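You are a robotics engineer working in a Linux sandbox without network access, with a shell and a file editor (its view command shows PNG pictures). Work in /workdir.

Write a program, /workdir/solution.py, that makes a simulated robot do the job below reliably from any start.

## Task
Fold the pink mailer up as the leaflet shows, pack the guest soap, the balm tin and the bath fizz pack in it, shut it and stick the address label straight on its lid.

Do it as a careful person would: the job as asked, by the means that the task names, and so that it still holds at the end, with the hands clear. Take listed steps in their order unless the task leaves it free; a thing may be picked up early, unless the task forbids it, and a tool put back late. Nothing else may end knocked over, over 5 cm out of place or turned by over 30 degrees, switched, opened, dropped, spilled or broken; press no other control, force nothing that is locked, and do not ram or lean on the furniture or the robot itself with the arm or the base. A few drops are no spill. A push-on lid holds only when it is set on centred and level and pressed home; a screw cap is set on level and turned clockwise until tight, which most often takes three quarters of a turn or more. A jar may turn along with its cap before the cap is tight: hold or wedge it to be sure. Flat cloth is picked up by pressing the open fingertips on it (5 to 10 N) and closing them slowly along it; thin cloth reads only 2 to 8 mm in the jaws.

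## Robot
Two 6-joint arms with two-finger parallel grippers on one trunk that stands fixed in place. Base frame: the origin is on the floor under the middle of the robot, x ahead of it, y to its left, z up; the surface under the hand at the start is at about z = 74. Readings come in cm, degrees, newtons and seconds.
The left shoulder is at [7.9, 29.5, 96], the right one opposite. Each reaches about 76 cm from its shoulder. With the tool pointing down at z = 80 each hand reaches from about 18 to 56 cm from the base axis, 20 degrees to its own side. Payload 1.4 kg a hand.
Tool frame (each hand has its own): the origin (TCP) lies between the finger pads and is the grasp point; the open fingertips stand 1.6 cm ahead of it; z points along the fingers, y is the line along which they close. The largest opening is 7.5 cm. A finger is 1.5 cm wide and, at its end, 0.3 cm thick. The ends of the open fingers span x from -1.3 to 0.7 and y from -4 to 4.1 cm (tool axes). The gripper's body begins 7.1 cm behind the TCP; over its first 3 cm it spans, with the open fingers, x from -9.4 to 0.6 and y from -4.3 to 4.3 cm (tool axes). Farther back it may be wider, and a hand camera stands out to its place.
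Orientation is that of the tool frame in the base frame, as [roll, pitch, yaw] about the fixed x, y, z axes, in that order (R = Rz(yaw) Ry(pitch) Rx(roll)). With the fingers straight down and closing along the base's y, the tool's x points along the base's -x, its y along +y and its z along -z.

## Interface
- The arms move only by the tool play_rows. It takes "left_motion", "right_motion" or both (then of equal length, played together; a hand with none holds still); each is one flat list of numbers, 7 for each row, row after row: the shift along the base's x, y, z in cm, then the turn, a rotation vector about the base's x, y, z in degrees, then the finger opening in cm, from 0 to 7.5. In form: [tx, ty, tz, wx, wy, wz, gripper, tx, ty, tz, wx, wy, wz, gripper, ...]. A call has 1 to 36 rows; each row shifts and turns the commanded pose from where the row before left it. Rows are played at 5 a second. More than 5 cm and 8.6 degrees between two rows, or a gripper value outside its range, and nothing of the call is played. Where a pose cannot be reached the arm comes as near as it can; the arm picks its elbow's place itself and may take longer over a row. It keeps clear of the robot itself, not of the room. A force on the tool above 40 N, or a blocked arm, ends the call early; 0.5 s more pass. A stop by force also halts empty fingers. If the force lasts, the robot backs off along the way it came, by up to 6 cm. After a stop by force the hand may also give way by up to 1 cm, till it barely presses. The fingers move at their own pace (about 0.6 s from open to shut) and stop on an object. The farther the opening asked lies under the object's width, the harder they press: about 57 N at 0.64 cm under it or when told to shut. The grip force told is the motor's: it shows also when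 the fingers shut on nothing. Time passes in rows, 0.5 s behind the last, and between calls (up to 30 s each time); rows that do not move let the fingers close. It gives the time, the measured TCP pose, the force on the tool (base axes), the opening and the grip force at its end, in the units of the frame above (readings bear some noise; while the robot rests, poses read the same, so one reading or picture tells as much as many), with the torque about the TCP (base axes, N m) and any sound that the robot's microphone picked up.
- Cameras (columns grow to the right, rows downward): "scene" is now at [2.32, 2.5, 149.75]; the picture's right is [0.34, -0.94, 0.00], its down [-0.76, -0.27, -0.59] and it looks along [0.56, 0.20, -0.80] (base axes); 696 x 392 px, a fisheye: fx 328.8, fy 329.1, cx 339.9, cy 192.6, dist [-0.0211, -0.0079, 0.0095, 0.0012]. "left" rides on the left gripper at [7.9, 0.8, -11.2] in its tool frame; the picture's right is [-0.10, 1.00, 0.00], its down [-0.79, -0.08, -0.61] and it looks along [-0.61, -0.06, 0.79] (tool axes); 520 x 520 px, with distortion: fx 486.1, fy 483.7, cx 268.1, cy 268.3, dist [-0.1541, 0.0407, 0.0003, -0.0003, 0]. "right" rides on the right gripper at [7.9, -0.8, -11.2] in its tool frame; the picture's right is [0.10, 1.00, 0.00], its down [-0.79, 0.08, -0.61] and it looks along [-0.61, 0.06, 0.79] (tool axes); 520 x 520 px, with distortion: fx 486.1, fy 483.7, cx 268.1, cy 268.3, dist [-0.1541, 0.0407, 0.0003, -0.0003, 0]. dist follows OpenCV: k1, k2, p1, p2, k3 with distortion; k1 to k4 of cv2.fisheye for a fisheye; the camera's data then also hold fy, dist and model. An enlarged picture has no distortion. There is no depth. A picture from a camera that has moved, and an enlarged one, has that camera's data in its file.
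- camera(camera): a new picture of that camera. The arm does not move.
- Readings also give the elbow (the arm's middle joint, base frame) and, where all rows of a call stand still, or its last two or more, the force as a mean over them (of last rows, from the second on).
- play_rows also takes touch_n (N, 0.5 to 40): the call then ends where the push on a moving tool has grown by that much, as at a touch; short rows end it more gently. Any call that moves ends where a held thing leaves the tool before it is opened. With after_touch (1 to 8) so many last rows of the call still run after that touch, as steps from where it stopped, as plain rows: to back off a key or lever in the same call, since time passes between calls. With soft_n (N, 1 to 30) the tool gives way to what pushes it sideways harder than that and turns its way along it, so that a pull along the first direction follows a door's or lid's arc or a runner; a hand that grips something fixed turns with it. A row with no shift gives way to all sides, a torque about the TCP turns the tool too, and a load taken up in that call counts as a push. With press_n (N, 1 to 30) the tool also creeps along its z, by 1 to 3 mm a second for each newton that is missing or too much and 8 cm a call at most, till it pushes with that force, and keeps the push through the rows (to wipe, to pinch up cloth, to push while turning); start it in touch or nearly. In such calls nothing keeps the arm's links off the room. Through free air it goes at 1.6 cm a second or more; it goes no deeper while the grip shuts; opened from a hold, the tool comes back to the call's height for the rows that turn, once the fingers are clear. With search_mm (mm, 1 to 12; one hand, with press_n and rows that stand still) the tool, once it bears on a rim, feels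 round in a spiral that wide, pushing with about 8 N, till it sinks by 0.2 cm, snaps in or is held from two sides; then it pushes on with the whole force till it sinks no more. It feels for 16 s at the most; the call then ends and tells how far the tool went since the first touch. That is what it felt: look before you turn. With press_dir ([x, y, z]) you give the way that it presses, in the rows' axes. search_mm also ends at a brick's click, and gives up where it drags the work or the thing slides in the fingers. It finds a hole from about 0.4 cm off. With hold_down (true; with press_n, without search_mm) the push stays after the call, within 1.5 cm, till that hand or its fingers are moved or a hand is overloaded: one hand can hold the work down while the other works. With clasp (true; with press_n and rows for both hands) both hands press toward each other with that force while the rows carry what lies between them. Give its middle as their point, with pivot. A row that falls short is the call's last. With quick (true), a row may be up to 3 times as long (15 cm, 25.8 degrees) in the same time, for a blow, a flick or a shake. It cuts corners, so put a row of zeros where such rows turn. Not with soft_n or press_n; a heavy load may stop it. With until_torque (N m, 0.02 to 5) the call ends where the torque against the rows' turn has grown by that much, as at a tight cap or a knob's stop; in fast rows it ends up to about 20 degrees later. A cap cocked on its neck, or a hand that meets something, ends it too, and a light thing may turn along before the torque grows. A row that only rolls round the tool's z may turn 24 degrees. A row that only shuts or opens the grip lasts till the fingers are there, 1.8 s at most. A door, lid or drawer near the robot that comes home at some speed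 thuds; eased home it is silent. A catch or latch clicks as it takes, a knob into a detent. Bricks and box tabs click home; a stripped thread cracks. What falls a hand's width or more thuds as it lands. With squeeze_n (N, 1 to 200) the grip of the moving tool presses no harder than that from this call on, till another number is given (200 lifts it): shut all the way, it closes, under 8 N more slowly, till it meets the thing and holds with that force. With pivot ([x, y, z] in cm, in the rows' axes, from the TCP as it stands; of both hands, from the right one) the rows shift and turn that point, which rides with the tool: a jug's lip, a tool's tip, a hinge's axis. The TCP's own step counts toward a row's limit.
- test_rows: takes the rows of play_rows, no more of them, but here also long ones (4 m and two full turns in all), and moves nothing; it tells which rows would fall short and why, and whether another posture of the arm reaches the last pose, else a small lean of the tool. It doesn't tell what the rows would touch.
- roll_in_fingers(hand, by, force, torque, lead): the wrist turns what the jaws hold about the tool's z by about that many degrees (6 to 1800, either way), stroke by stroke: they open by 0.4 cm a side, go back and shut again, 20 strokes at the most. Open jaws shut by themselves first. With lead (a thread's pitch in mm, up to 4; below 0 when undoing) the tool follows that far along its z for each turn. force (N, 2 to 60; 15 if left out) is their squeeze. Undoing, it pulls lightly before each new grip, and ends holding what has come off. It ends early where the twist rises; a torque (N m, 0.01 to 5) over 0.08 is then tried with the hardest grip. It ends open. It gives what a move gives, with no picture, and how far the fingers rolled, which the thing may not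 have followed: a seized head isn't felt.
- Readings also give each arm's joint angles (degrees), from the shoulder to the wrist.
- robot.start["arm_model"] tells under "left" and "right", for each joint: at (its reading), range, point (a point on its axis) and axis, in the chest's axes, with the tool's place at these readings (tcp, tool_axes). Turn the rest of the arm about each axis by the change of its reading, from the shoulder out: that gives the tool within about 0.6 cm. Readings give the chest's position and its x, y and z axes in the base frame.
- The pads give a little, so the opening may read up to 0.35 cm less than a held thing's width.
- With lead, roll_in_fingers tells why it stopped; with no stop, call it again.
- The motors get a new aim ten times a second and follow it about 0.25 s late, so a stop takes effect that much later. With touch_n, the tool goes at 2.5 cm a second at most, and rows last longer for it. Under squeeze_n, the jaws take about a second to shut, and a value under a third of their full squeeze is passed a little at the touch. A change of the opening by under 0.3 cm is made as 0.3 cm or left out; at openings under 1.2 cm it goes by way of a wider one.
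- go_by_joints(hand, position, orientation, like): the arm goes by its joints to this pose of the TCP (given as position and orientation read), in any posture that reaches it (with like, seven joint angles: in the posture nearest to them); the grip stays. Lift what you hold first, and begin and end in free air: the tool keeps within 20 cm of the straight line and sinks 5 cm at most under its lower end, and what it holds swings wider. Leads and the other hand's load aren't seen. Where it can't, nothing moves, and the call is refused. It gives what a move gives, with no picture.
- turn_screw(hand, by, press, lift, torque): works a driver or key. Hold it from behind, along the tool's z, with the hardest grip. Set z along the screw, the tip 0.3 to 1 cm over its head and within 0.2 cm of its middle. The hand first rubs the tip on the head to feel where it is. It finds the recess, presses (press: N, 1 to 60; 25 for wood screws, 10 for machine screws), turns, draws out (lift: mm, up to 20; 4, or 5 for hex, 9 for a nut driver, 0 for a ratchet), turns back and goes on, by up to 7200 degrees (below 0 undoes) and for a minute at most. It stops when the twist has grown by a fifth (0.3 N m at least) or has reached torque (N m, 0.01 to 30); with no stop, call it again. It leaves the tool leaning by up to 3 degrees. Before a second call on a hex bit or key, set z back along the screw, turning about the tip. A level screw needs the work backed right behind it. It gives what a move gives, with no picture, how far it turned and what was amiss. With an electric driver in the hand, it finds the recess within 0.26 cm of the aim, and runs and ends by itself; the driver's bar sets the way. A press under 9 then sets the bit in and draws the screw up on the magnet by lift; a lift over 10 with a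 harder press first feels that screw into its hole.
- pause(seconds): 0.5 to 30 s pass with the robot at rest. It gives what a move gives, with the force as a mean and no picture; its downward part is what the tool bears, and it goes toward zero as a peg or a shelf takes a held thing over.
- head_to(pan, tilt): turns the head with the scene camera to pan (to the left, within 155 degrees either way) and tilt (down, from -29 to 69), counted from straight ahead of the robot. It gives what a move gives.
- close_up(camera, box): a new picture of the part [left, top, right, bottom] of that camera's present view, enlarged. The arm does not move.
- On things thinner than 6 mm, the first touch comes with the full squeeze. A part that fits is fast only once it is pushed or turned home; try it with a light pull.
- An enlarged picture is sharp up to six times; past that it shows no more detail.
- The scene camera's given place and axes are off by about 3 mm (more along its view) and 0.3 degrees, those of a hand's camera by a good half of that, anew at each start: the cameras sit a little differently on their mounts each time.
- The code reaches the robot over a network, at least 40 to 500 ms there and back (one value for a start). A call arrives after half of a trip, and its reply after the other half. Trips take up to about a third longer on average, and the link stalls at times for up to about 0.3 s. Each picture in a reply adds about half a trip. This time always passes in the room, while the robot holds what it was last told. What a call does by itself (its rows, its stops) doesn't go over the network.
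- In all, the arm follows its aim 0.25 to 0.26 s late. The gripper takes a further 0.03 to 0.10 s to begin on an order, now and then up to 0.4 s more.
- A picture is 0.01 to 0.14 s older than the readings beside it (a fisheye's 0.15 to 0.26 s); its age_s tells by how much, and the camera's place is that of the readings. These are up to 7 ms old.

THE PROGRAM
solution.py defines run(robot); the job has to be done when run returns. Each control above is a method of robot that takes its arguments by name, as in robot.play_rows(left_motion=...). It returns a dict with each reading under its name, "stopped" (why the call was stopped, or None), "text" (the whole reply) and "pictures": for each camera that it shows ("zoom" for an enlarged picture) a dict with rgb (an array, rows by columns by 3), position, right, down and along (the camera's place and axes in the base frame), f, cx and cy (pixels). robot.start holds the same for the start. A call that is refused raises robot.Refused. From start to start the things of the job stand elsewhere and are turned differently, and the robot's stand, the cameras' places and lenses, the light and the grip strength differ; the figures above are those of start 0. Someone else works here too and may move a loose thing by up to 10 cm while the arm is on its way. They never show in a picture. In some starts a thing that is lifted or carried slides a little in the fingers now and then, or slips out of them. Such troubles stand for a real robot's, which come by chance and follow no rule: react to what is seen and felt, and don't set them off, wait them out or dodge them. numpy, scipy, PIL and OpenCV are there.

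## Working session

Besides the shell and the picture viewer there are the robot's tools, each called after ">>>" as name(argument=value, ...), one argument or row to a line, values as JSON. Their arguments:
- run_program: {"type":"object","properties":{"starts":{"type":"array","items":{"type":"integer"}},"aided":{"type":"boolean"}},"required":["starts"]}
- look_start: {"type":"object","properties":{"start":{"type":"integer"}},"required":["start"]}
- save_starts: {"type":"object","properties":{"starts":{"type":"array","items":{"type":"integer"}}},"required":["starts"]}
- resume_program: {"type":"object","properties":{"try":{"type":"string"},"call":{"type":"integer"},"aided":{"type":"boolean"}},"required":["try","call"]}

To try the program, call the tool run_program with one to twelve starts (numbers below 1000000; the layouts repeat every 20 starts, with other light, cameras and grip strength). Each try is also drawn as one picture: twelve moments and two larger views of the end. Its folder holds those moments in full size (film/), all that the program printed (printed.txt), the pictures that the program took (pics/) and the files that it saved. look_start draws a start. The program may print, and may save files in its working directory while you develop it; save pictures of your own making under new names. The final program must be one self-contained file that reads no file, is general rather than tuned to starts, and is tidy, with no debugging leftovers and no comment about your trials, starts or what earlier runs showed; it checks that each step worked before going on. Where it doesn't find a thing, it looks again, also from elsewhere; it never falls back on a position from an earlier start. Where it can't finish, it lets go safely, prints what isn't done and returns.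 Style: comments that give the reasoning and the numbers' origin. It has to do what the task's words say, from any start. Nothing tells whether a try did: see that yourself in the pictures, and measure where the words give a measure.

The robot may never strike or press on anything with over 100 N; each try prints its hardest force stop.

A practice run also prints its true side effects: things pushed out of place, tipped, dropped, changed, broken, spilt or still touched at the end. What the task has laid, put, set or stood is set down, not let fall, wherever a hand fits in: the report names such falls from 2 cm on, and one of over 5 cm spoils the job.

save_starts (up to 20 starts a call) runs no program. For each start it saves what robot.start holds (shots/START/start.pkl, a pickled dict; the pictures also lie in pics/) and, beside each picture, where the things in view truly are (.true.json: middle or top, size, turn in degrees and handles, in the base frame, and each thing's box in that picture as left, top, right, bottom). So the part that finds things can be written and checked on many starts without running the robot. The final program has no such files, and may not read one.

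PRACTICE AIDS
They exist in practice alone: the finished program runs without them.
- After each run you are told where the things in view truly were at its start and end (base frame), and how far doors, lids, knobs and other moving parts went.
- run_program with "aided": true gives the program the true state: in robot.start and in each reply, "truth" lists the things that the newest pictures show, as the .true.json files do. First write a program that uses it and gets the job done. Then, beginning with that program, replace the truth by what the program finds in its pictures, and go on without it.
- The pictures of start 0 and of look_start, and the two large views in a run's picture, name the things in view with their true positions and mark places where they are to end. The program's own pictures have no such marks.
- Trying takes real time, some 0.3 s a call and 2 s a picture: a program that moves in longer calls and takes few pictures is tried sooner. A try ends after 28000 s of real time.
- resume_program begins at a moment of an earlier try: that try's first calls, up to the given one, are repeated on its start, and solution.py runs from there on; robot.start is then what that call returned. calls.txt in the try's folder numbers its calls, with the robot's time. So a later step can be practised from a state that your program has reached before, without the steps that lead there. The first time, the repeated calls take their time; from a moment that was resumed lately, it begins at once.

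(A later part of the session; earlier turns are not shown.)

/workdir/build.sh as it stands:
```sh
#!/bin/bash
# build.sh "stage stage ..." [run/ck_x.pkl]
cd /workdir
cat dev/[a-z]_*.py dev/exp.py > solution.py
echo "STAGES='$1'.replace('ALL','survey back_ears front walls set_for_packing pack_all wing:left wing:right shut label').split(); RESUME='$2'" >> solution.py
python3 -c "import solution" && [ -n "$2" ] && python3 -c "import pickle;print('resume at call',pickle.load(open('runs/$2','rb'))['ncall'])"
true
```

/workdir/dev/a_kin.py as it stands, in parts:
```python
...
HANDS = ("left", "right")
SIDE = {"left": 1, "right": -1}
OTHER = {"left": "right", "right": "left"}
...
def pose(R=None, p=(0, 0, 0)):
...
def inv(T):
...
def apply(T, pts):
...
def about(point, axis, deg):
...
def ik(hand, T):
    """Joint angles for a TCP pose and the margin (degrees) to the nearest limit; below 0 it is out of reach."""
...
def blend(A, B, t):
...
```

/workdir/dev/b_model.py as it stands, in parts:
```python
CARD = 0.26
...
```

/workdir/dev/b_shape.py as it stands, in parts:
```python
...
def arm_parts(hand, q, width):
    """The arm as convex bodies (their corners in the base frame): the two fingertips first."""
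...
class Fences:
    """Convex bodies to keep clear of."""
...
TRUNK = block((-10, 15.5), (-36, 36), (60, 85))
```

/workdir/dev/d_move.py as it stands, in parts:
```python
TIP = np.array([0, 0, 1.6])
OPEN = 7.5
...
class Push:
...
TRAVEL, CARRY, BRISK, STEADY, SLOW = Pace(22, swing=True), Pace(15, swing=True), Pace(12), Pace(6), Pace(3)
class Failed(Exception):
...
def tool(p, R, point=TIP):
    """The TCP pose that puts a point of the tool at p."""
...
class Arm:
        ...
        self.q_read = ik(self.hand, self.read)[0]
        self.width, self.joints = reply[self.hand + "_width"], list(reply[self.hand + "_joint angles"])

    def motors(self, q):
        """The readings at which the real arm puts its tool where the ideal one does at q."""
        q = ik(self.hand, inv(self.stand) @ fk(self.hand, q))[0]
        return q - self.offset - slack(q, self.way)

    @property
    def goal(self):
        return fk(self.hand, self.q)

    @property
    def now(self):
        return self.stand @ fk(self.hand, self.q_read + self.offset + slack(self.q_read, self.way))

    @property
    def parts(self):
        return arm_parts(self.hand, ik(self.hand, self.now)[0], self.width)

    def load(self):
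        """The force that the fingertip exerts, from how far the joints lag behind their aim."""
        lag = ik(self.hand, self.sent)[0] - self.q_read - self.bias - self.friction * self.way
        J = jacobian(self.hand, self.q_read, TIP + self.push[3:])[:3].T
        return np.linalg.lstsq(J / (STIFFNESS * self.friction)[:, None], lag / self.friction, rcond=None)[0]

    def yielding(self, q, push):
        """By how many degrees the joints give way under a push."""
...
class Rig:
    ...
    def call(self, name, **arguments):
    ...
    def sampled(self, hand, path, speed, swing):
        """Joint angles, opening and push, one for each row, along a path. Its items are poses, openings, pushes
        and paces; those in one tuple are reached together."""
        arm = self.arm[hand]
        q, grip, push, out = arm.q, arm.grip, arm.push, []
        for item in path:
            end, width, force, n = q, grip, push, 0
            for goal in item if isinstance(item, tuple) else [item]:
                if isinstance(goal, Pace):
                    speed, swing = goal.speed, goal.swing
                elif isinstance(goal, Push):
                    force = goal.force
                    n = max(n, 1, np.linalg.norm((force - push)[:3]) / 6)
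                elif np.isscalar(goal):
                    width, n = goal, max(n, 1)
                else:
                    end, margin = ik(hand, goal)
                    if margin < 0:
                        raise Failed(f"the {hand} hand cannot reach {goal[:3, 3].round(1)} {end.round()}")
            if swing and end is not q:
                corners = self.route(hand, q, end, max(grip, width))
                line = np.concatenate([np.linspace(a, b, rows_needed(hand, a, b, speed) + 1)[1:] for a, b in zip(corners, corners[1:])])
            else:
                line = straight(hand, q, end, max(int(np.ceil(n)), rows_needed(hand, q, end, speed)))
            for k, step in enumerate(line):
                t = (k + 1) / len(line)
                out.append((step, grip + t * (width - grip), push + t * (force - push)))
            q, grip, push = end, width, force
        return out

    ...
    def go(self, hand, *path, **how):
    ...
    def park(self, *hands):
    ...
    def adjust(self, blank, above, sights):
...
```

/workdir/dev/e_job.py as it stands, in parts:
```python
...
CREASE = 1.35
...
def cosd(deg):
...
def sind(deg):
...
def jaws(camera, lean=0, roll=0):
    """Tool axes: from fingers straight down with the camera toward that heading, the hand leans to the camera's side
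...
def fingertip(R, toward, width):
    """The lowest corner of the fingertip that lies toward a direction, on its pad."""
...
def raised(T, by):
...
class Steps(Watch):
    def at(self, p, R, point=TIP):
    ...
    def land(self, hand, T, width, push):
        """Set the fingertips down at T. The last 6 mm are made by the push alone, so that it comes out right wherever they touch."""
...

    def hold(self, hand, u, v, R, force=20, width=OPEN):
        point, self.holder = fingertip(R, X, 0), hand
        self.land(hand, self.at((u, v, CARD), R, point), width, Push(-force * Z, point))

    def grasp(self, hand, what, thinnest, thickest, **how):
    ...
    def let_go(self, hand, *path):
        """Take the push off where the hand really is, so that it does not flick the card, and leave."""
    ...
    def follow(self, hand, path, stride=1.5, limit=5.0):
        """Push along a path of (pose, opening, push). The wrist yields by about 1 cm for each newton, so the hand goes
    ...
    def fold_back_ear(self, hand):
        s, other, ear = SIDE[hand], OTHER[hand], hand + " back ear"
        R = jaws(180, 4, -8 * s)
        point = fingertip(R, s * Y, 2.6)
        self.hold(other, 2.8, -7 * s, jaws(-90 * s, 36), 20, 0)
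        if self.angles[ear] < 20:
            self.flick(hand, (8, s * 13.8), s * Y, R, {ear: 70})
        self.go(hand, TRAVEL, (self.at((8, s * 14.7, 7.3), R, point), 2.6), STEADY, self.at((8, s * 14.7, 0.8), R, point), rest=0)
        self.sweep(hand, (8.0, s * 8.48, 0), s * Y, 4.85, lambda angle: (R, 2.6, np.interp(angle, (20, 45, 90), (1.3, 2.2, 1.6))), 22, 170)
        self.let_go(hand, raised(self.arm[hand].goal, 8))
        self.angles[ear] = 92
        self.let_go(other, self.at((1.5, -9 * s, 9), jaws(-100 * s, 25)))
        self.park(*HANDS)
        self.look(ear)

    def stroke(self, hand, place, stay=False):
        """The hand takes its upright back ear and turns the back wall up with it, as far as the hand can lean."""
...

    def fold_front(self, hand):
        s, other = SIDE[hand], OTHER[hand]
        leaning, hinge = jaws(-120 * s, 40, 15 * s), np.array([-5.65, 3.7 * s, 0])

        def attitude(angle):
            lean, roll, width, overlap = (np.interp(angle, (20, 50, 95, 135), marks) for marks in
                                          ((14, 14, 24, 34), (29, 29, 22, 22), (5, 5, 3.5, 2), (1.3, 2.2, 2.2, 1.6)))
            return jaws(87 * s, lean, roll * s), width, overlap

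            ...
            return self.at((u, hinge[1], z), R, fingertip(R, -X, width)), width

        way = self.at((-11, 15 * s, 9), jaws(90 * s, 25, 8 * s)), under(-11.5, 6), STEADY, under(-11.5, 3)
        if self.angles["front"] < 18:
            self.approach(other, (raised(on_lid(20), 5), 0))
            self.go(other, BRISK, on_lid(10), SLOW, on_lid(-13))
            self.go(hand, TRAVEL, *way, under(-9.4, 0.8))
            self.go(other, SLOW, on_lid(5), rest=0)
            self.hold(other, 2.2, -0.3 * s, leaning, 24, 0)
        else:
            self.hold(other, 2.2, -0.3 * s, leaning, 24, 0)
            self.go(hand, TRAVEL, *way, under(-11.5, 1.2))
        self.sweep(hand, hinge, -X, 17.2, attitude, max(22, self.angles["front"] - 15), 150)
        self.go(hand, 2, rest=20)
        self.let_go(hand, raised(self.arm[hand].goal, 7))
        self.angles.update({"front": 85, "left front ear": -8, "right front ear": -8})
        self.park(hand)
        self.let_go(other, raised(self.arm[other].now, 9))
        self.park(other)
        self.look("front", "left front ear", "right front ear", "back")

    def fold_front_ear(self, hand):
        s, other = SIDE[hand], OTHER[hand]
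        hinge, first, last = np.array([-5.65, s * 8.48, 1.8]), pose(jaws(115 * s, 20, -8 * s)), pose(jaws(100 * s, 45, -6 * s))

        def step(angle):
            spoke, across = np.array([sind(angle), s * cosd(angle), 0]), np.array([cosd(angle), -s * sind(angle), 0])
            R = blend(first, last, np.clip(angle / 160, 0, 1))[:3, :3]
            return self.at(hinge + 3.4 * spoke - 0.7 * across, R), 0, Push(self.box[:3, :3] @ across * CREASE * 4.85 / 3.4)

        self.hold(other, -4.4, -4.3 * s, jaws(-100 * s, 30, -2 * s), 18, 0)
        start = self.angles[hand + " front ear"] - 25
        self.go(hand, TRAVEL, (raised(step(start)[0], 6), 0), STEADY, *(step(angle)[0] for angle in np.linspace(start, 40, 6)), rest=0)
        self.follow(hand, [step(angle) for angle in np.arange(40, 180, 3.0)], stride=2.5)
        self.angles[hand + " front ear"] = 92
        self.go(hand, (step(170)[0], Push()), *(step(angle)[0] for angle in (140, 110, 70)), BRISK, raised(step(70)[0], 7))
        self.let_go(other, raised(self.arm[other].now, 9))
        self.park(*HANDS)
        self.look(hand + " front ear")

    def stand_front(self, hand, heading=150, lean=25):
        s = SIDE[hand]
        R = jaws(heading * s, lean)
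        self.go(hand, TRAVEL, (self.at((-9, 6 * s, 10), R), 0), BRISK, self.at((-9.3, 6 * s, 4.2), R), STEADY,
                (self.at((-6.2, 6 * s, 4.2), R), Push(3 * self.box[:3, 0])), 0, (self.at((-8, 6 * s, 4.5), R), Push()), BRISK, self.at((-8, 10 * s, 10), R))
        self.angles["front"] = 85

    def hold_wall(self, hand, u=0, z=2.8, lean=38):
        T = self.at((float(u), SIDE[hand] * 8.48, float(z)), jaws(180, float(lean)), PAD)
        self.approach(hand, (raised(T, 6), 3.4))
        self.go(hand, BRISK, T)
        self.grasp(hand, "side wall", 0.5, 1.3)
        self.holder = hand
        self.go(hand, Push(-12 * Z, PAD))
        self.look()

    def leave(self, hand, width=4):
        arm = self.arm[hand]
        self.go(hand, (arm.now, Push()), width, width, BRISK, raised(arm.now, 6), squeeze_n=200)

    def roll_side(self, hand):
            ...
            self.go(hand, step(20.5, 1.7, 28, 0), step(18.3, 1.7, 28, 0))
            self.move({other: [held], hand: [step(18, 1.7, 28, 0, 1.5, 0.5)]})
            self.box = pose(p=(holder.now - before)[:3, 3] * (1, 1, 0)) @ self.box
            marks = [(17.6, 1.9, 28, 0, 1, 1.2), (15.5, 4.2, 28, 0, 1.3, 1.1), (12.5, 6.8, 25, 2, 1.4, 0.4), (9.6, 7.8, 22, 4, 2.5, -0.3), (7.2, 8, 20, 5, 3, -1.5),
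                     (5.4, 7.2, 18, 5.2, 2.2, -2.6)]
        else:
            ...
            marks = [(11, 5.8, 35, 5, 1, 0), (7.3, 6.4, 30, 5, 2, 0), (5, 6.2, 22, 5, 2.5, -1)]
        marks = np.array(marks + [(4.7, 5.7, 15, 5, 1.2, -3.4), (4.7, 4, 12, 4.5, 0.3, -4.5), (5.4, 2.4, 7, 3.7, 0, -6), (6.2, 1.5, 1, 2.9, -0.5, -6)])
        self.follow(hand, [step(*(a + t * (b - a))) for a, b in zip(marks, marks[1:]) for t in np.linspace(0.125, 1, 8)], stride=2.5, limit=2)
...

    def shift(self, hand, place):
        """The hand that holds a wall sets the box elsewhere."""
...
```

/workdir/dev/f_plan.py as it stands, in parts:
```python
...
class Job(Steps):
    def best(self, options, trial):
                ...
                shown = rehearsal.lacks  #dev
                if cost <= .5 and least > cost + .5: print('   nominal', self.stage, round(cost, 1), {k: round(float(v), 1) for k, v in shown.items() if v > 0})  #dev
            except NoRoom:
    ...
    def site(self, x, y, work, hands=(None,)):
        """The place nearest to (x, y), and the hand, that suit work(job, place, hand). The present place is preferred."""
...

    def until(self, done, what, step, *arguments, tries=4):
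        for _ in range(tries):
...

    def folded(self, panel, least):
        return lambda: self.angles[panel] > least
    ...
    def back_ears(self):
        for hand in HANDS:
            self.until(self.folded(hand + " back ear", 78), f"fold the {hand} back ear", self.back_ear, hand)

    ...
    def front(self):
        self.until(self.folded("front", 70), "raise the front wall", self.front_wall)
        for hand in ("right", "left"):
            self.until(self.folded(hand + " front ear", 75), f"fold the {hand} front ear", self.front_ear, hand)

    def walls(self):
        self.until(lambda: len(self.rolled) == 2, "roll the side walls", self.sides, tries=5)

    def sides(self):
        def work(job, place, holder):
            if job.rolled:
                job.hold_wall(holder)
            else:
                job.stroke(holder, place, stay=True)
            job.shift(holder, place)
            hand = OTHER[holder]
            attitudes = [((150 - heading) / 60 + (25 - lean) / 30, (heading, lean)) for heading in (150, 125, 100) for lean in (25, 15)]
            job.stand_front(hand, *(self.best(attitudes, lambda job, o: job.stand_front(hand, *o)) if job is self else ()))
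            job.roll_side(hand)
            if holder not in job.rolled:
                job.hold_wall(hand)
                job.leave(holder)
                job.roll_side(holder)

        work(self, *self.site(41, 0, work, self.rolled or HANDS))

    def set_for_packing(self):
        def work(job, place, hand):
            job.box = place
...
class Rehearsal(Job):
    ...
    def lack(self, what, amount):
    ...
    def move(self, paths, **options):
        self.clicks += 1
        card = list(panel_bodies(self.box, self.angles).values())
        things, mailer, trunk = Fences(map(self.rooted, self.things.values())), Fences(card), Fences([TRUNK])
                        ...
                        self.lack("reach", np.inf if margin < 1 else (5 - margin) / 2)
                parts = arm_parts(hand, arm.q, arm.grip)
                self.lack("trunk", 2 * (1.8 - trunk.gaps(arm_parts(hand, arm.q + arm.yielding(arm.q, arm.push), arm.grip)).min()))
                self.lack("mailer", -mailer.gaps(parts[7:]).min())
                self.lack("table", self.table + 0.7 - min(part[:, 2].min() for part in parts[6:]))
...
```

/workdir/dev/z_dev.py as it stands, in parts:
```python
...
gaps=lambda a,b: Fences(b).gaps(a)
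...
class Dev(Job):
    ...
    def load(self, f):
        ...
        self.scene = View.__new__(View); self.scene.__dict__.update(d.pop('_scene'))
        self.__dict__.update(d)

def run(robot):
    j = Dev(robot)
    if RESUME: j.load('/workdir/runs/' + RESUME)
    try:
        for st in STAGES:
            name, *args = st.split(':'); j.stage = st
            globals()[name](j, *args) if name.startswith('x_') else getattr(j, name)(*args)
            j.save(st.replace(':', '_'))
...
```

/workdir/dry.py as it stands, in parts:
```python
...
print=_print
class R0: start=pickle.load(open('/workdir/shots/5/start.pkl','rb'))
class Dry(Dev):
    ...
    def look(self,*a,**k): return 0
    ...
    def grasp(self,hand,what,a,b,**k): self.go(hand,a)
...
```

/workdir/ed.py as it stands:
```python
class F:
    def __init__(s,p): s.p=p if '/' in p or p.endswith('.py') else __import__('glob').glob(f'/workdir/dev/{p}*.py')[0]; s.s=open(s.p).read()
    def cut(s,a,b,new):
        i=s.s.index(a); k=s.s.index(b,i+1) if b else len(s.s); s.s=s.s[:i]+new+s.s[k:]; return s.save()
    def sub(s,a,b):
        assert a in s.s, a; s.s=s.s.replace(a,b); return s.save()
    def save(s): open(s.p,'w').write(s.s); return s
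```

```bash
cd /workdir && for r in runs/10[01]_start*; do echo $r; grep -E " F=1[2-7][0-9]" -A1 $r/log.txt | sed -E 's/ r\[[-0-9 ]+\]//; s/ (B|LBe|RBe|LFe)[=~]-?[0-9]+//g; s/ w[0-9.]+\/[0-9]+//' | tail -5 | cut -c1-130; done; for r in runs/10[01]_start*; do echo -n "$r: "; grep -E "^[0-9]+ @" $r/log.txt | grep -oE " F=[0-9]+" | uniq | head -3 | tr -d '\n'; echo; done
```

```text
runs/100_start11
133 r[-2.9 -4.1 2.5] e[-0.1 -0.4 -0.2] f[ 3.8 -0.2 -3.2] box[ 0.6 -0.6 0.1] 3/0 F=137 RFe=-3
134 r[-2.8 -4. 1.9] e[-0.7 -0.3 0.7] f[ 8.6 6.1 -18.8] box[ 0.6 -0.6 0.1] 3/0 F=144 RFe=-18
135 r[-2.7 -4. 1.4] e[-0.8 -0.3 0.8] f[ 8.9 7.5 -22.8] box[ 0.6 -0.6 0.1] 3/0 F=150 RFe=-38
136 r[-2.5 -3.9 1.1] e[-0.6 -0.2 0.6] f[ 7.5 6.4 -21.5] box[ 0.6 -0.6 0.1] 3/0 F=161 RFe=-76
137 r[-0.7 -3. 9.5] e[0.4 0.1 0.3] f[ 0.4 0.8 -1.6] box[ 0.6 -0.6 0.1] 3/0 F=84 RFe=-37
runs/100_start3
153 r[-3.5 -4.2 2.1] e[-0.9 -0.5 -0.2] f[ 8.5 3.8 -11.3] box[0.9 0.2 0.1] 2/0 F=138 RFe=-5
154 r[-3.4 -4.1 1.7] e[-1.3 -0.4 0.3] f[ 11.5 8.3 -21.1] box[0.9 0.2 0.1] 2/0 F=144 RFe=-18
155 r[-3.3 -4. 1.5] e[-1.3 -0.3 0.6] f[ 12.6 10.6 -26.3] box[0.9 0.2 0.1] 2/0 F=149 RFe=-32
156 r[-3.2 -3.9 1. ] e[-1.3 -0.2 0.5] f[ 11.5 10.3 -26.7] box[0.9 0.2 0.1] 2/0 F=159 RFe=-67
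157 r[-0.7 -2.9 9.7] e[0.4 0.2 0.5] f[ 0.1 0. -0.8] box[0.9 0.2 0.1] 2/0 F=86 RFe=-36
runs/100_start5
146 r[-3. -3.7 2.1] e[-1.1 -0. 1.6] f[ 11.3 10.9 -31.7] box[-0.5 0.1 0.1] 0/0 F=147 RFe=-31
raise the front wall: a move ended early: stopped in row 1 (right hand): the force on the tool passed its limit at 40 N (the readi
149 l[ 2.6 -1. 7.1] e[-0.2 -0.4 0.4] f[ 0.5 0.4 -0.5] box[-0.1 0.1 0.1] -1/0 F=143 RFe=-20
150 l[-15.1 48.8 22.8] e[0.1 0. 0.4] f[-0.3 -0.2 -2. ] box[-0.1 0.1 0.1] -1/0 F=142 RFe=-18
151 r[-1.9 -2.7 9.4] e[0.1 0.3 0.4] f[ 1.6 1.5 -4.1] box[1.9 0.4 0.2] 1/0 F=85 RFe=-13
runs/100_start8
runs/101_start0
runs/101_start10
133 r[-2.3 -4. 2.4] e[ 0.1 -0.3 0.4] f[ 4.7 2.5 -8.8] box[1.4 0.1 0.1] 4/0 F=131
134 r[-2.2 -4. 2.4] e[ 0.2 -0.3 0.3] f[ 4.9 2.8 -9.4]
runs/101_start11
140 r[-3.4 -3.1 2.2] e[-1. 0.6 0.1] f[ 7. 1. -10.6] box[ 0.5 -0.4 0.1] -0/0 F=137 RFe=-4
141 r[-3.4 -3.1 2.2] e[-1. 0.6 0.1] f[ 7.3 1.1 -11.3]
142 r[-3.3 -3.1 2.2] e[-1. 0.6 0.1] f[ 7.7 1.3 -12.3] box[ 0.5 -0.4 0.1] -0/0 F=137 RFe=-5
143 r[-3.3 -3.1 2.2] e[-0.9 0.6 0.1] f[ 7.9 1.2 -12.5] box[ 0.5 -0.4 0.1] -0/0 F=138 RFe=-6
144 r[-3.2 -3.2 2.2] e[-0.8 0.5 0.1] f[ 7.9 1.6 -13. ]
runs/101_start17
126 r[-3. -3.7 2.2] e[-0.6 0. 0.1] f[ 6.6 1.6 -9.9] box[ 1. -0.2 0.1] -0/0 F=142 RFe=-16
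127 r[-3. -3.6 2.2] e[-0.6 0.1 0.1] f[ 6.7 1.3 -9.8] box[ 1. -0.2 0.1] -0/0 F=142 RFe=-17
128 r[-3. -3.6 2.2] e[-0.6 0.1 0.1] f[ 6.8 1.2 -10. ] box[ 1. -0.2 0.1] -0/0 F=143 RFe=-17
129 r[-2.9 -3.7 2.2] e[-0.5 -0. 0.1] f[ 7.1 2.2 -11.3] box[ 1. -0.2 0.1] -0/0 F=143 RFe=-18
130 r[-1.5 -2.9 10.1] e[0.1 0.3 0.3] f[ 0.5 -0.1 -0.8] box[ 1. -0.2 0.1] -0/0 F=84 RFe=-6
runs/101_start3
142 r[-3.3 -3.5 2.7] e[ 0.1 0.2 -0.3] f[ 2.1 -3.9 3.1] box[1.3 0.3 0.1] 2/0 F=130
143 r[-3. -3.6 2.1] e[-0.6 0.1 0. ] f[ 5.2 0.4 -6.1] box[1.3 0.3 0.1] 2/0 F=140 RFe=-11
144 r[-3. -3.6 2.1] e[-0.6 0.1 -0. ] f[ 4.8 0.1 -5.6] box[1.3 0.3 0.1] 2/0 F=142 RFe=-15
145 r[-1.8 -2.3 10.3] e[-0.2 0.9 0.6] f[ 1.1 -1.4 -0.2] box[1.3 0.3 0.1] 2/0 F=83
runs/101_start5
133 r[-2.9 -3.9 2.9] e[ 0.2 -0.2 0. ] f[ 4.6 0.7 -4.7] box[-0.3 0.2 0.1] 0/0 F=134
134 r[-2.8 -4. 2.4] e[-0.4 -0.3 0.3] f[ 7.2 4.6 -14.8] box[-0.3 0.2 0.1] 0/0 F=141 RFe=-9
135 r[-2.7 -3.9 2.3] e[-0.3 -0.2 0.2] f[ 7. 4.3 -14.9] box[-0.3 0.2 0.1] 0/0 F=144 RFe=-21
136 r[-2.6 -3.9 2.2] e[-0.2 -0.2 0.1] f[ 6.1 3.4 -12.9] box[-0.3 0.2 0.1] 0/0 F=146 RFe=-26
137 r[-1.4 -3.3 10.3] e[ 0.2 -0.1 0.5] f[ 2.7 3.6 -6.7] box[-0.3 0.2 0.1] 0/0 F=85 RFe=-11
runs/101_start8
147 r[-2.1 -3.5 2.8] e[0.3 0.2 0.8] f[ 4.7 3. -10.1] box[-0.4 -0.2 0.1] 0/0 F=144 RFe=-20
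148 r[-2. -3.5 2.8] e[0.4 0.2 0.7] f[ 4.6 2.7 -9.7] box[-0.4 -0.2 0.1] 0/0 F=146 RFe=-26
149 r[-2. -3.5 2.7] e[0.4 0.2 0.7] f[ 4.7 2.6 -9.9] box[-0.4 -0.2 0.1] 0/0 F=146 RFe=-28
150 r[-2. -3.5 2.7] e[0.4 0.2 0.7] f[ 4.1 2.1 -8.9] box[-0.4 -0.2 0.1] 0/0 F=147 RFe=-28
151 r[-1.3 -3.1 10.5] e[0.3 0.1 0.8] f[ 2.1 2.4 -5. ] box[-0.4 -0.2 0.1] 0/0 F=86 RFe=-13
runs/101_start9
136 r[-1.5 -3.7 2.6] e[0.9 0. 0.6] f[ 4.4 1. -8.3] box[0.9 0.5 0.1] 6/0 F=137 RFe=-4
137 r[-1.4 -3.7 2.5] e[1. 0. 0.4] f[ 2.3 -0.4 -5.1] box[0.9 0.5 0.1] 6/0 F=140 RFe=-10
138 r[-1.7 -2.9 9.9] e[-0. 0.2 0.1] f[-0.5 -1.6 1.4] box[0.9 0.5 0.1] 6/0 F=81
runs/100_start11:  F=83 F=80 F=74
runs/100_start3:  F=86 F=79 F=74
runs/100_start5:  F=85 F=68 F=74
runs/100_start8:  F=52
runs/101_start0: 
runs/101_start10:  F=76 F=61 F=49
runs/101_start11:  F=40 F=81 F=69
runs/101_start17:  F=84 F=68 F=61
runs/101_start3:  F=82 F=66 F=40
runs/101_start5:  F=85 F=69 F=86
runs/101_start8:  F=60 F=86 F=69
runs/101_start9:  F=81 F=72 F=71
```

```bash
cd /workdir && python3 - <<'E'
from ed import F
f=F('e_')
f.sub('''    def hold(self, hand, u, v, R, force=20, width=OPEN):
        point, self.holder = fingertip(R, X, 0), hand
        self.land(hand, self.at((u, v, CARD), R, point), width, Push(-force * Z, point))
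''','''    def hold(self, hand, u, v, R, force, against=0):
        point, self.holder = fingertip(R, X, 0), hand
        self.land(hand, self.at((u, v, CARD), R, point), 0, Push(self.box[:3, :3] @ (-against, 0, -force), point))
''')
f.sub('jaws(-90 * s, 36), 20, 0)','jaws(-90 * s, 36), 20)').sub('leaning, 24, 0)','leaning, 24, 2.5)')
f.sub('''max(22, self.angles["front"] - 15), 150)
        self.go(hand, 2, rest=20)
''','''max(22, self.angles["front"] - 15), 140)
        arm = self.arm[hand]
        for rest in (2, 2, 4, 18):
            self.go(hand, (arm.now, Push(self.box[:3, :3] @ (6, 0, -14), TIP + arm.push[3:])), rest=rest)
''')
f.sub('"left front ear": -8, "right front ear": -8','"left front ear": -14, "right front ear": -14')
f.cut('    def fold_front_ear','    def hold_wall','''    def fold_front_ear(self, hand):
        s, other = SIDE[hand], OTHER[hand]
        hinge, first, last = np.array([-5.65, s * 8.48, 1.8]), pose(jaws(110 * s, 32, -8 * s)), pose(jaws(100 * s, 45, -6 * s))

        def step(angle):
            spoke, across = np.array([sind(angle), s * cosd(angle), 0]), np.array([cosd(angle), -s * sind(angle), 0])
            R, radius = blend(first, last, np.clip(angle / 160, 0, 1))[:3, :3], np.interp(angle, (40, 110), (4.1, 3.4))
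            force = np.interp(angle, (-25, 10), (0.1, 1)) * CREASE * 4.85 / radius
            return self.at(hinge + radius * spoke - 0.7 * across, R), 0, Push(self.box[:3, :3] @ across * force)

        self.hold(other, -3.6, -4.3 * s, jaws(-100 * s, 30, -2 * s), 22)
        ahead = self.at((-11.3, 12.4 * s, 1.8), first[:3, :3])
        self.go(hand, TRAVEL, (raised(ahead, 6), 0), STEADY, ahead, rest=0)
        self.follow(hand, [step(angle) for angle in np.arange(-25, 177, 3.0)], stride=2.5, limit=2)
        self.angles.update({hand + " front ear": 92, "front": 76})
        self.go(hand, (step(165)[0], Push()), *(step(angle)[0] for angle in (140, 110, 70)), BRISK, raised(step(70)[0], 7))
        self.let_go(other, raised(self.arm[other].now, 9))
        self.park(*HANDS)
        self.look("front", hand + " front ear")

    def stand_front(self, hand):
        s = SIDE[hand]
        R = jaws(110 * s, 32)
        self.go(hand, TRAVEL, (self.at((-9.8, 7 * s, 9), R), 0), BRISK, self.at((-9.8, 7 * s, 4.2), R), STEADY,
                (self.at((-6.2, 7 * s, 4.2), R), Push(3 * self.box[:3, 0])), 0, (self.at((-8, 7 * s, 4.5), R), Push()), BRISK, self.at((-8, 11 * s, 10), R))
        self.angles["front"] = 85

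''')
f.cut('        marks = np.array(marks + [(4.7','    def shift','''        marks = np.array(marks + [(4.7, 5.7, 15, 5, 1.2, -3.2), (4.7, 4, 12, 4.5, 0.3, -3.5), (5.4, 2.6, 7, 3.7, -0.3, -3.5), (6.2, 1.9, 1, 2.9, -0.8, -3)])
        self.follow(hand, [step(*(a + t * (b - a))) for a, b in zip(marks, marks[1:]) for t in np.linspace(0.125, 1, 8)], stride=2.5, limit=2)
        self.go(hand, step(7, 1.9, 0, 2), SLOW, step(8.5, 1.9, 0, 0), rest=6, squeeze_n=12)
        if arm.width > 1.15:
            self.go(hand, 0, rest=5, squeeze_n=17)
        self.go(hand, SLOW, step(8.5, 1.6, 0, 0, 0, -9), step(8.5, 1, 0, 0, 0, -19), rest=2)
        self.grasp(hand, "side wall", 0.5, 1.3)
        self.leave(hand, 2.5, 7)
        self.angles.update(zip(panels, (90, 80, 100)))
        ridge = self.at((-0.5, 8.3 * s, 5.55), jaws(90 * s, 5))
        if self.clicks < clicks + 2:
            self.go(hand, TRAVEL, (raised(ridge, 2), 0), 0, 0, SLOW, raised(ridge, 0.3))
            for force in (8, 16, 24, 30):
                if self.clicks < clicks + 2:
                    self.go(hand, (arm.now if force > 8 else ridge, Push(-force * Z)), rest=2)
            self.let_go(hand)
        if self.clicks == clicks:
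            self.angles.update(zip(panels, (49, 51, 61)))
            raise Failed("the tabs did not click")
        self.rolled += (hand,)
        self.park(hand)
        self.look()

''')
f.sub('''    def leave(self, hand, width=4):''','''    def leave(self, hand, width=4, rise=6):''').sub('width, width, BRISK, raised(arm.now, 6), squeeze_n=200)','width, width, BRISK, raised(arm.now, rise), squeeze_n=200)')
f.sub('''    def fold_front(self''','''    def lower_back(self, hand):
        """Ease the back wall to its rest before its ear is let go: if it springs back, the lid's swing tips the mailer over."""
        held = inv(self.box) @ self.arm[hand].now
        self.go(hand, (self.box @ held, Push()), STEADY, *(self.box @ about((5.65, 0, 0), Y, turn) @ held for turn in range(9, 46, 9)))
        self.angles["back"] = 42

    def fold_front(self''')
f=F('f_')
f.cut('    def until','    def folded','''    def until(self, done, what, step, *arguments, loose=(), tries=4):
        """Repeat a step till it is seen to be done. After a mishap, the loose panels are measured anew."""
        for _ in range(tries):
            if done():
                return
            try:
                step(*arguments)
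            except Failed as why:
                print(f"{what}: {why}")
                self.back_off()
                self.look(*loose)
        if not done():
            raise Failed("could not " + what)

    def back_off(self):
        """Put back what is carried and take both hands away, the one that holds the mailer down last."""
        left = self.arm["left"]
        if len(left.carried) and left.width > 1:
            self.go("left", STEADY, raised(left.now, max(0, self.table + 9 - left.now[2, 3])), CARRY, raised(self.taken, 5), SLOW, self.taken)
        left.carried = ()
        for hand in sorted(HANDS, key=lambda hand: hand == self.holder):
            if apply(self.arm[hand].now, TIP)[2] < self.table + 20:
                if hand == self.holder and not self.rolled and self.angles["back"] > 70:
                    self.lower_back(hand)
                self.leave(hand, OPEN if self.arm[hand].width > 0.1 else 0)
            self.park(hand)
        self.holder = None

''')
f.sub('self.back_ear, hand)','self.back_ear, hand, loose=[hand + " back ear"])')
f.sub('self.until(self.folded("front", 70), "raise the front wall", self.front_wall)','self.until(self.folded("front", 78), "raise the front wall", self.front_wall, loose=["back", "front"])')
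f.sub('self.front_ear, hand)','self.front_ear, hand, loose=["front", hand + " front ear"])')
f.cut('    def walls','    def set_for_packing','''    def walls(self):
        for count in (1, 2):
            loose = ["back"] * (count == 1) + [f"{hand} {panel}" for hand in HANDS if hand not in self.rolled for panel in ("outer", "top", "inner")]
            self.until(lambda: len(self.rolled) >= count, "roll the side walls", self.side, loose=loose)

    def side(self):
        def work(job, place, holder):
            hand = OTHER[holder]
            if job.rolled:
                job.hold_wall(holder)
            else:
                job.stroke(holder, place, stay=True)
            job.shift(holder, place)
            job.stand_front(hand)
            job.roll_side(hand)
            if holder not in job.rolled:
                job.hold_wall(hand)
                job.leave(holder)
                job.roll_side(holder)

        work(self, *self.site(41, 0, work, self.rolled or HANDS))

''')
f.cut('        self.clicks += 1\n','        card =','        self.clicks += "squeeze_n" not in options\n')
f.cut('                parts = arm_parts(hand, arm.q, arm.grip)','                self.lack("mailer"','''                parts, aimed = arm_parts(hand, arm.q, arm.grip), arm.aimed_parts
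                self.lack("trunk", 2 * (1.8 - trunk.gaps(aimed).min()))
                self.lack("hands", 2 - other.gaps(aimed).min())
''')
f.sub('''            arm = self.arm[hand]
            for item in path:
                for goal''','''            arm, other = self.arm[hand], Fences(self.arm[OTHER[hand]].aimed_parts)
            for item in path:
                for goal''')
F('d_move').sub('''    def load(self):''','''    @property
    def aimed_parts(self):
        """The arm as it is commanded: the robot checks that against itself, though a push keeps the real arm short of it."""
        return arm_parts(self.hand, self.q - self.offset + self.yielding(self.q, self.push), self.grip)

    def load(self):''')
F('z_').sub("        self.__dict__.update(d)\n","""        self.__dict__.update(d)
        if hasattr(self.arm['left'], 'give'):
            from types import SimpleNamespace as NS
            c = pickle.load(open('/workdir/cal.pkl', 'rb'))[int(re.search(r'start(\\d+)', f)[1])]
            for a in self.arm.values(): del a.give
            D = self.adjust(c['blank'], NS(**c['above'], view=NS(T=c['above']['T'])), [(self.arm[h], q, w, o, NS(**s)) for h, q, w, o, s in c['sights']]) @ inv(c['blank'])
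            self.box = D @ self.box; self.places = {k: D @ T for k, T in self.places.items()}; self.__dict__.pop('e0', 0)
            for h, a in self.arm.items(): a.q = ik(h, a.now)[0]
""")
E
time python3 dry.py ALL 11
```

```text
   nominal front 0.1 {'trunk': 2.3}
   nominal front 0.1 {'trunk': 2.3}
   nominal walls 0.3 {'trunk': 2.4, 'hands': 0.5}
   nominal pack_all 0.3 {'mailer': 0.6}
   best pack_all 0.9 (0, 0, 0) {'mailer': 0.6}
   best wing:right 1.7 (48.0, 1.0, 0, None) {}
   nominal label 0.0 {'hands': 1.2}
   best label 1.2 (1, np.int64(20), 33, 33) {'hands': 1.2}
11 survey t=3 
   back_ears t=82 
   front t=229 hands=2.0[5, 4]@98 cmd trunk=2.4[6]@56 trunk=2.8[4]@56 card=-1.8[2, 14]@86
   walls t=319 hands=0.9[11, 11]@143 cmd hands=1.2[11, 11]@120 cmd trunk=2.9[9]@145 card=-3.3[2, 7]@147
   set_for_packing t=325 card=-0.5[2, 13]@149
   pack_all t=400 card=-0.7[9, 10]@160 stuff=0.5[0, 3]@153
   wing:left t=447 cmd trunk=1.5[9]@181 card=-1.3[3, 10]@192
   wing:right t=498 cmd trunk=1.5[9]@200 card=-2.7[6, 10]@201
   shut t=551 card=-0.5[2, 3]@222 joint=6.7[3]@223
   label t=600 cmd hands=0.3[3, 0]@236 card=-1.1[3, 1]@230 joint=5.7[5]@229
real	0m36.880s
user	0m36.943s
sys	0m0.096s
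```

```bash
cd /workdir && DBG=1 python3 dry.py "survey back_ears front walls" 11 | grep -E "nominal|best"; cat > /tmp/y.py <<'E'
exec(open('/workdir/data.py').read())
j=Dry(R0); tr=Fences([TRUNK])
def t(hand,p,R,f,w=0):
    a=j.arm[hand]; a.q=ik(hand,tool(p,R))[0]; a.push=Push(f).force; a.grip=w; g=tr.gaps(a.aimed_parts)[:,0]
    return f'{g.min():.1f}[{g.argmin()}]'
for x in (36,38,40): print(x,'holder',[t('left',(x+2.2,.3,74.3),jaws(120,40,-15),(-a,0,-24)) for a in (0,2.5)],'press',[t('right',(x-2.8,-3.7,76.3),jaws(-87,34,-22),f,2) for f in ((3,0,-5),(6,0,-14))])
for x in (39,41,43): print(x,'slide',[t('right',(x-.3,-8.5,75),jaws(180,l),f) for l in (35,30) for f in ((0,0,-14),(0,0,-19),(3,0,-19),(6,0,-19))])
E
python3 /tmp/y.py
```

```text
   nominal front 0.1 {'trunk:fold_front': 2.3}
   nominal front 0.1 {'trunk:fold_front': 2.3}
   nominal walls 0.3 {'hands:roll_side': 0.5, 'trunk:roll_side': 2.4, 'hands:leave': 0.2, 'hands:hold_wall': 0.2}
36 holder ['6.8[9]', '5.5[9]'] press ['8.4[6]', '7.5[6]']
38 holder ['8.6[9]', '7.3[9]'] press ['10.3[6]', '9.5[6]']
40 holder ['10.5[9]', '9.1[9]'] press ['12.3[6]', '11.4[6]']
39 slide ['2.2[9]', '0.9[9]', '2.3[9]', '3.7[9]', '3.3[9]', '2.2[9]', '3.6[9]', '5.0[9]']
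41 slide ['4.0[9]', '2.6[9]', '4.1[9]', '5.6[9]', '5.2[9]', '4.0[9]', '5.4[9]', '6.9[9]']
43 slide ['5.8[9]', '4.4[9]', '5.9[9]', '7.4[9]', '7.1[9]', '5.8[9]', '7.3[9]', '8.8[9]']
```

```bash
cd /workdir && sed -i "s/if cost <= .5 and least > cost + .5: print/if cost in (0, .5) and least > cost + .5: print/" dev/f_plan.py && sed -i 's/self.lack("hands", 2 - other.gaps(aimed).min())/self.lack("hands", 1.5 - other.gaps(aimed[4:]).min())/; s/Fences(self.arm\[OTHER\[hand\]\].aimed_parts)/Fences(self.arm[OTHER[hand]].aimed_parts[4:])/' dev/f_plan.py && time ./D ALL 0 3 5 8 9 17 1 15; ./build.sh "calibrate x_v ALL"
```

```text
3: best wing:right 1.7 (48.0, 1.0, 0, None) {}
0: best wing:right 1.7 (48.0, 1.0, 0, None) {}
8: nominal back_ears 0.0 {clutter: 0.9} nominal front 0.5 {feeder: 1.8} best front 1.1 (38.0, 2.0, 0, right) {feeder: 0.3} nominal front 0.5 {feeder: 1.8} best front 1.1 (38.0, 2.0, 0, right) {feeder: 0.3} nominal walls 0.5 {feeder: 4.1} best walls 1.8 (41.0, 8.0, 0, left) {} route left 14.0 -0.3 best wing:right 1.7 (48.0, 1.0, 0, None) {}
5: nominal front 0.5 {guest: 0.2, board: 2.0} best front 1.4 (38.0, -4.0, 0, right) {board: 0.2} best front 1.4 (38.0, -4.0, 0, right) {board: 0.2} nominal walls 0.5 {board: 1.1} best walls 1.1 (41.0, -2.0, 0, left) {board: 0.2} best pack_all 1.1 (0, 6, 0) {} route left 14.0 -0.9 best wing:right 1.7 (48.0, 1.0, 0, None) {}
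17: nominal back_ears 0.0 {clutter: 0.8} best wing:right 1.7 (48.0, 1.0, 0, None) {} nominal label 0.0 {reach: 0.9}
9: nominal back_ears 0.0 {clutter: 1.0} best back_ears 1.0 (((0, 14.5), (0, -14.5)), 115) {clutter: 1.0} nominal front 0.5 {board: 1.3} nominal front 0.5 {board: 1.3} nominal walls 0.5 {board: 0.7} best wing:right 1.7 (48.0, 1.0, 0, None) {}
1: best pack_all 1.9 (0, 0, 0) {mailer: 1.5} route left 14.0 -0.3 best wing:right 1.7 (48.0, 1.0, 0, None) {} nominal label 0.0 {reach: 1.9} nominal label 0.0 {hands: 1.8}
15: route left 14.0 -2.0 best wing:right 1.7 (48.0, 1.0, 0, None) {}
real	2m26.081s
user	4m47.149s
sys	0m0.496s
```

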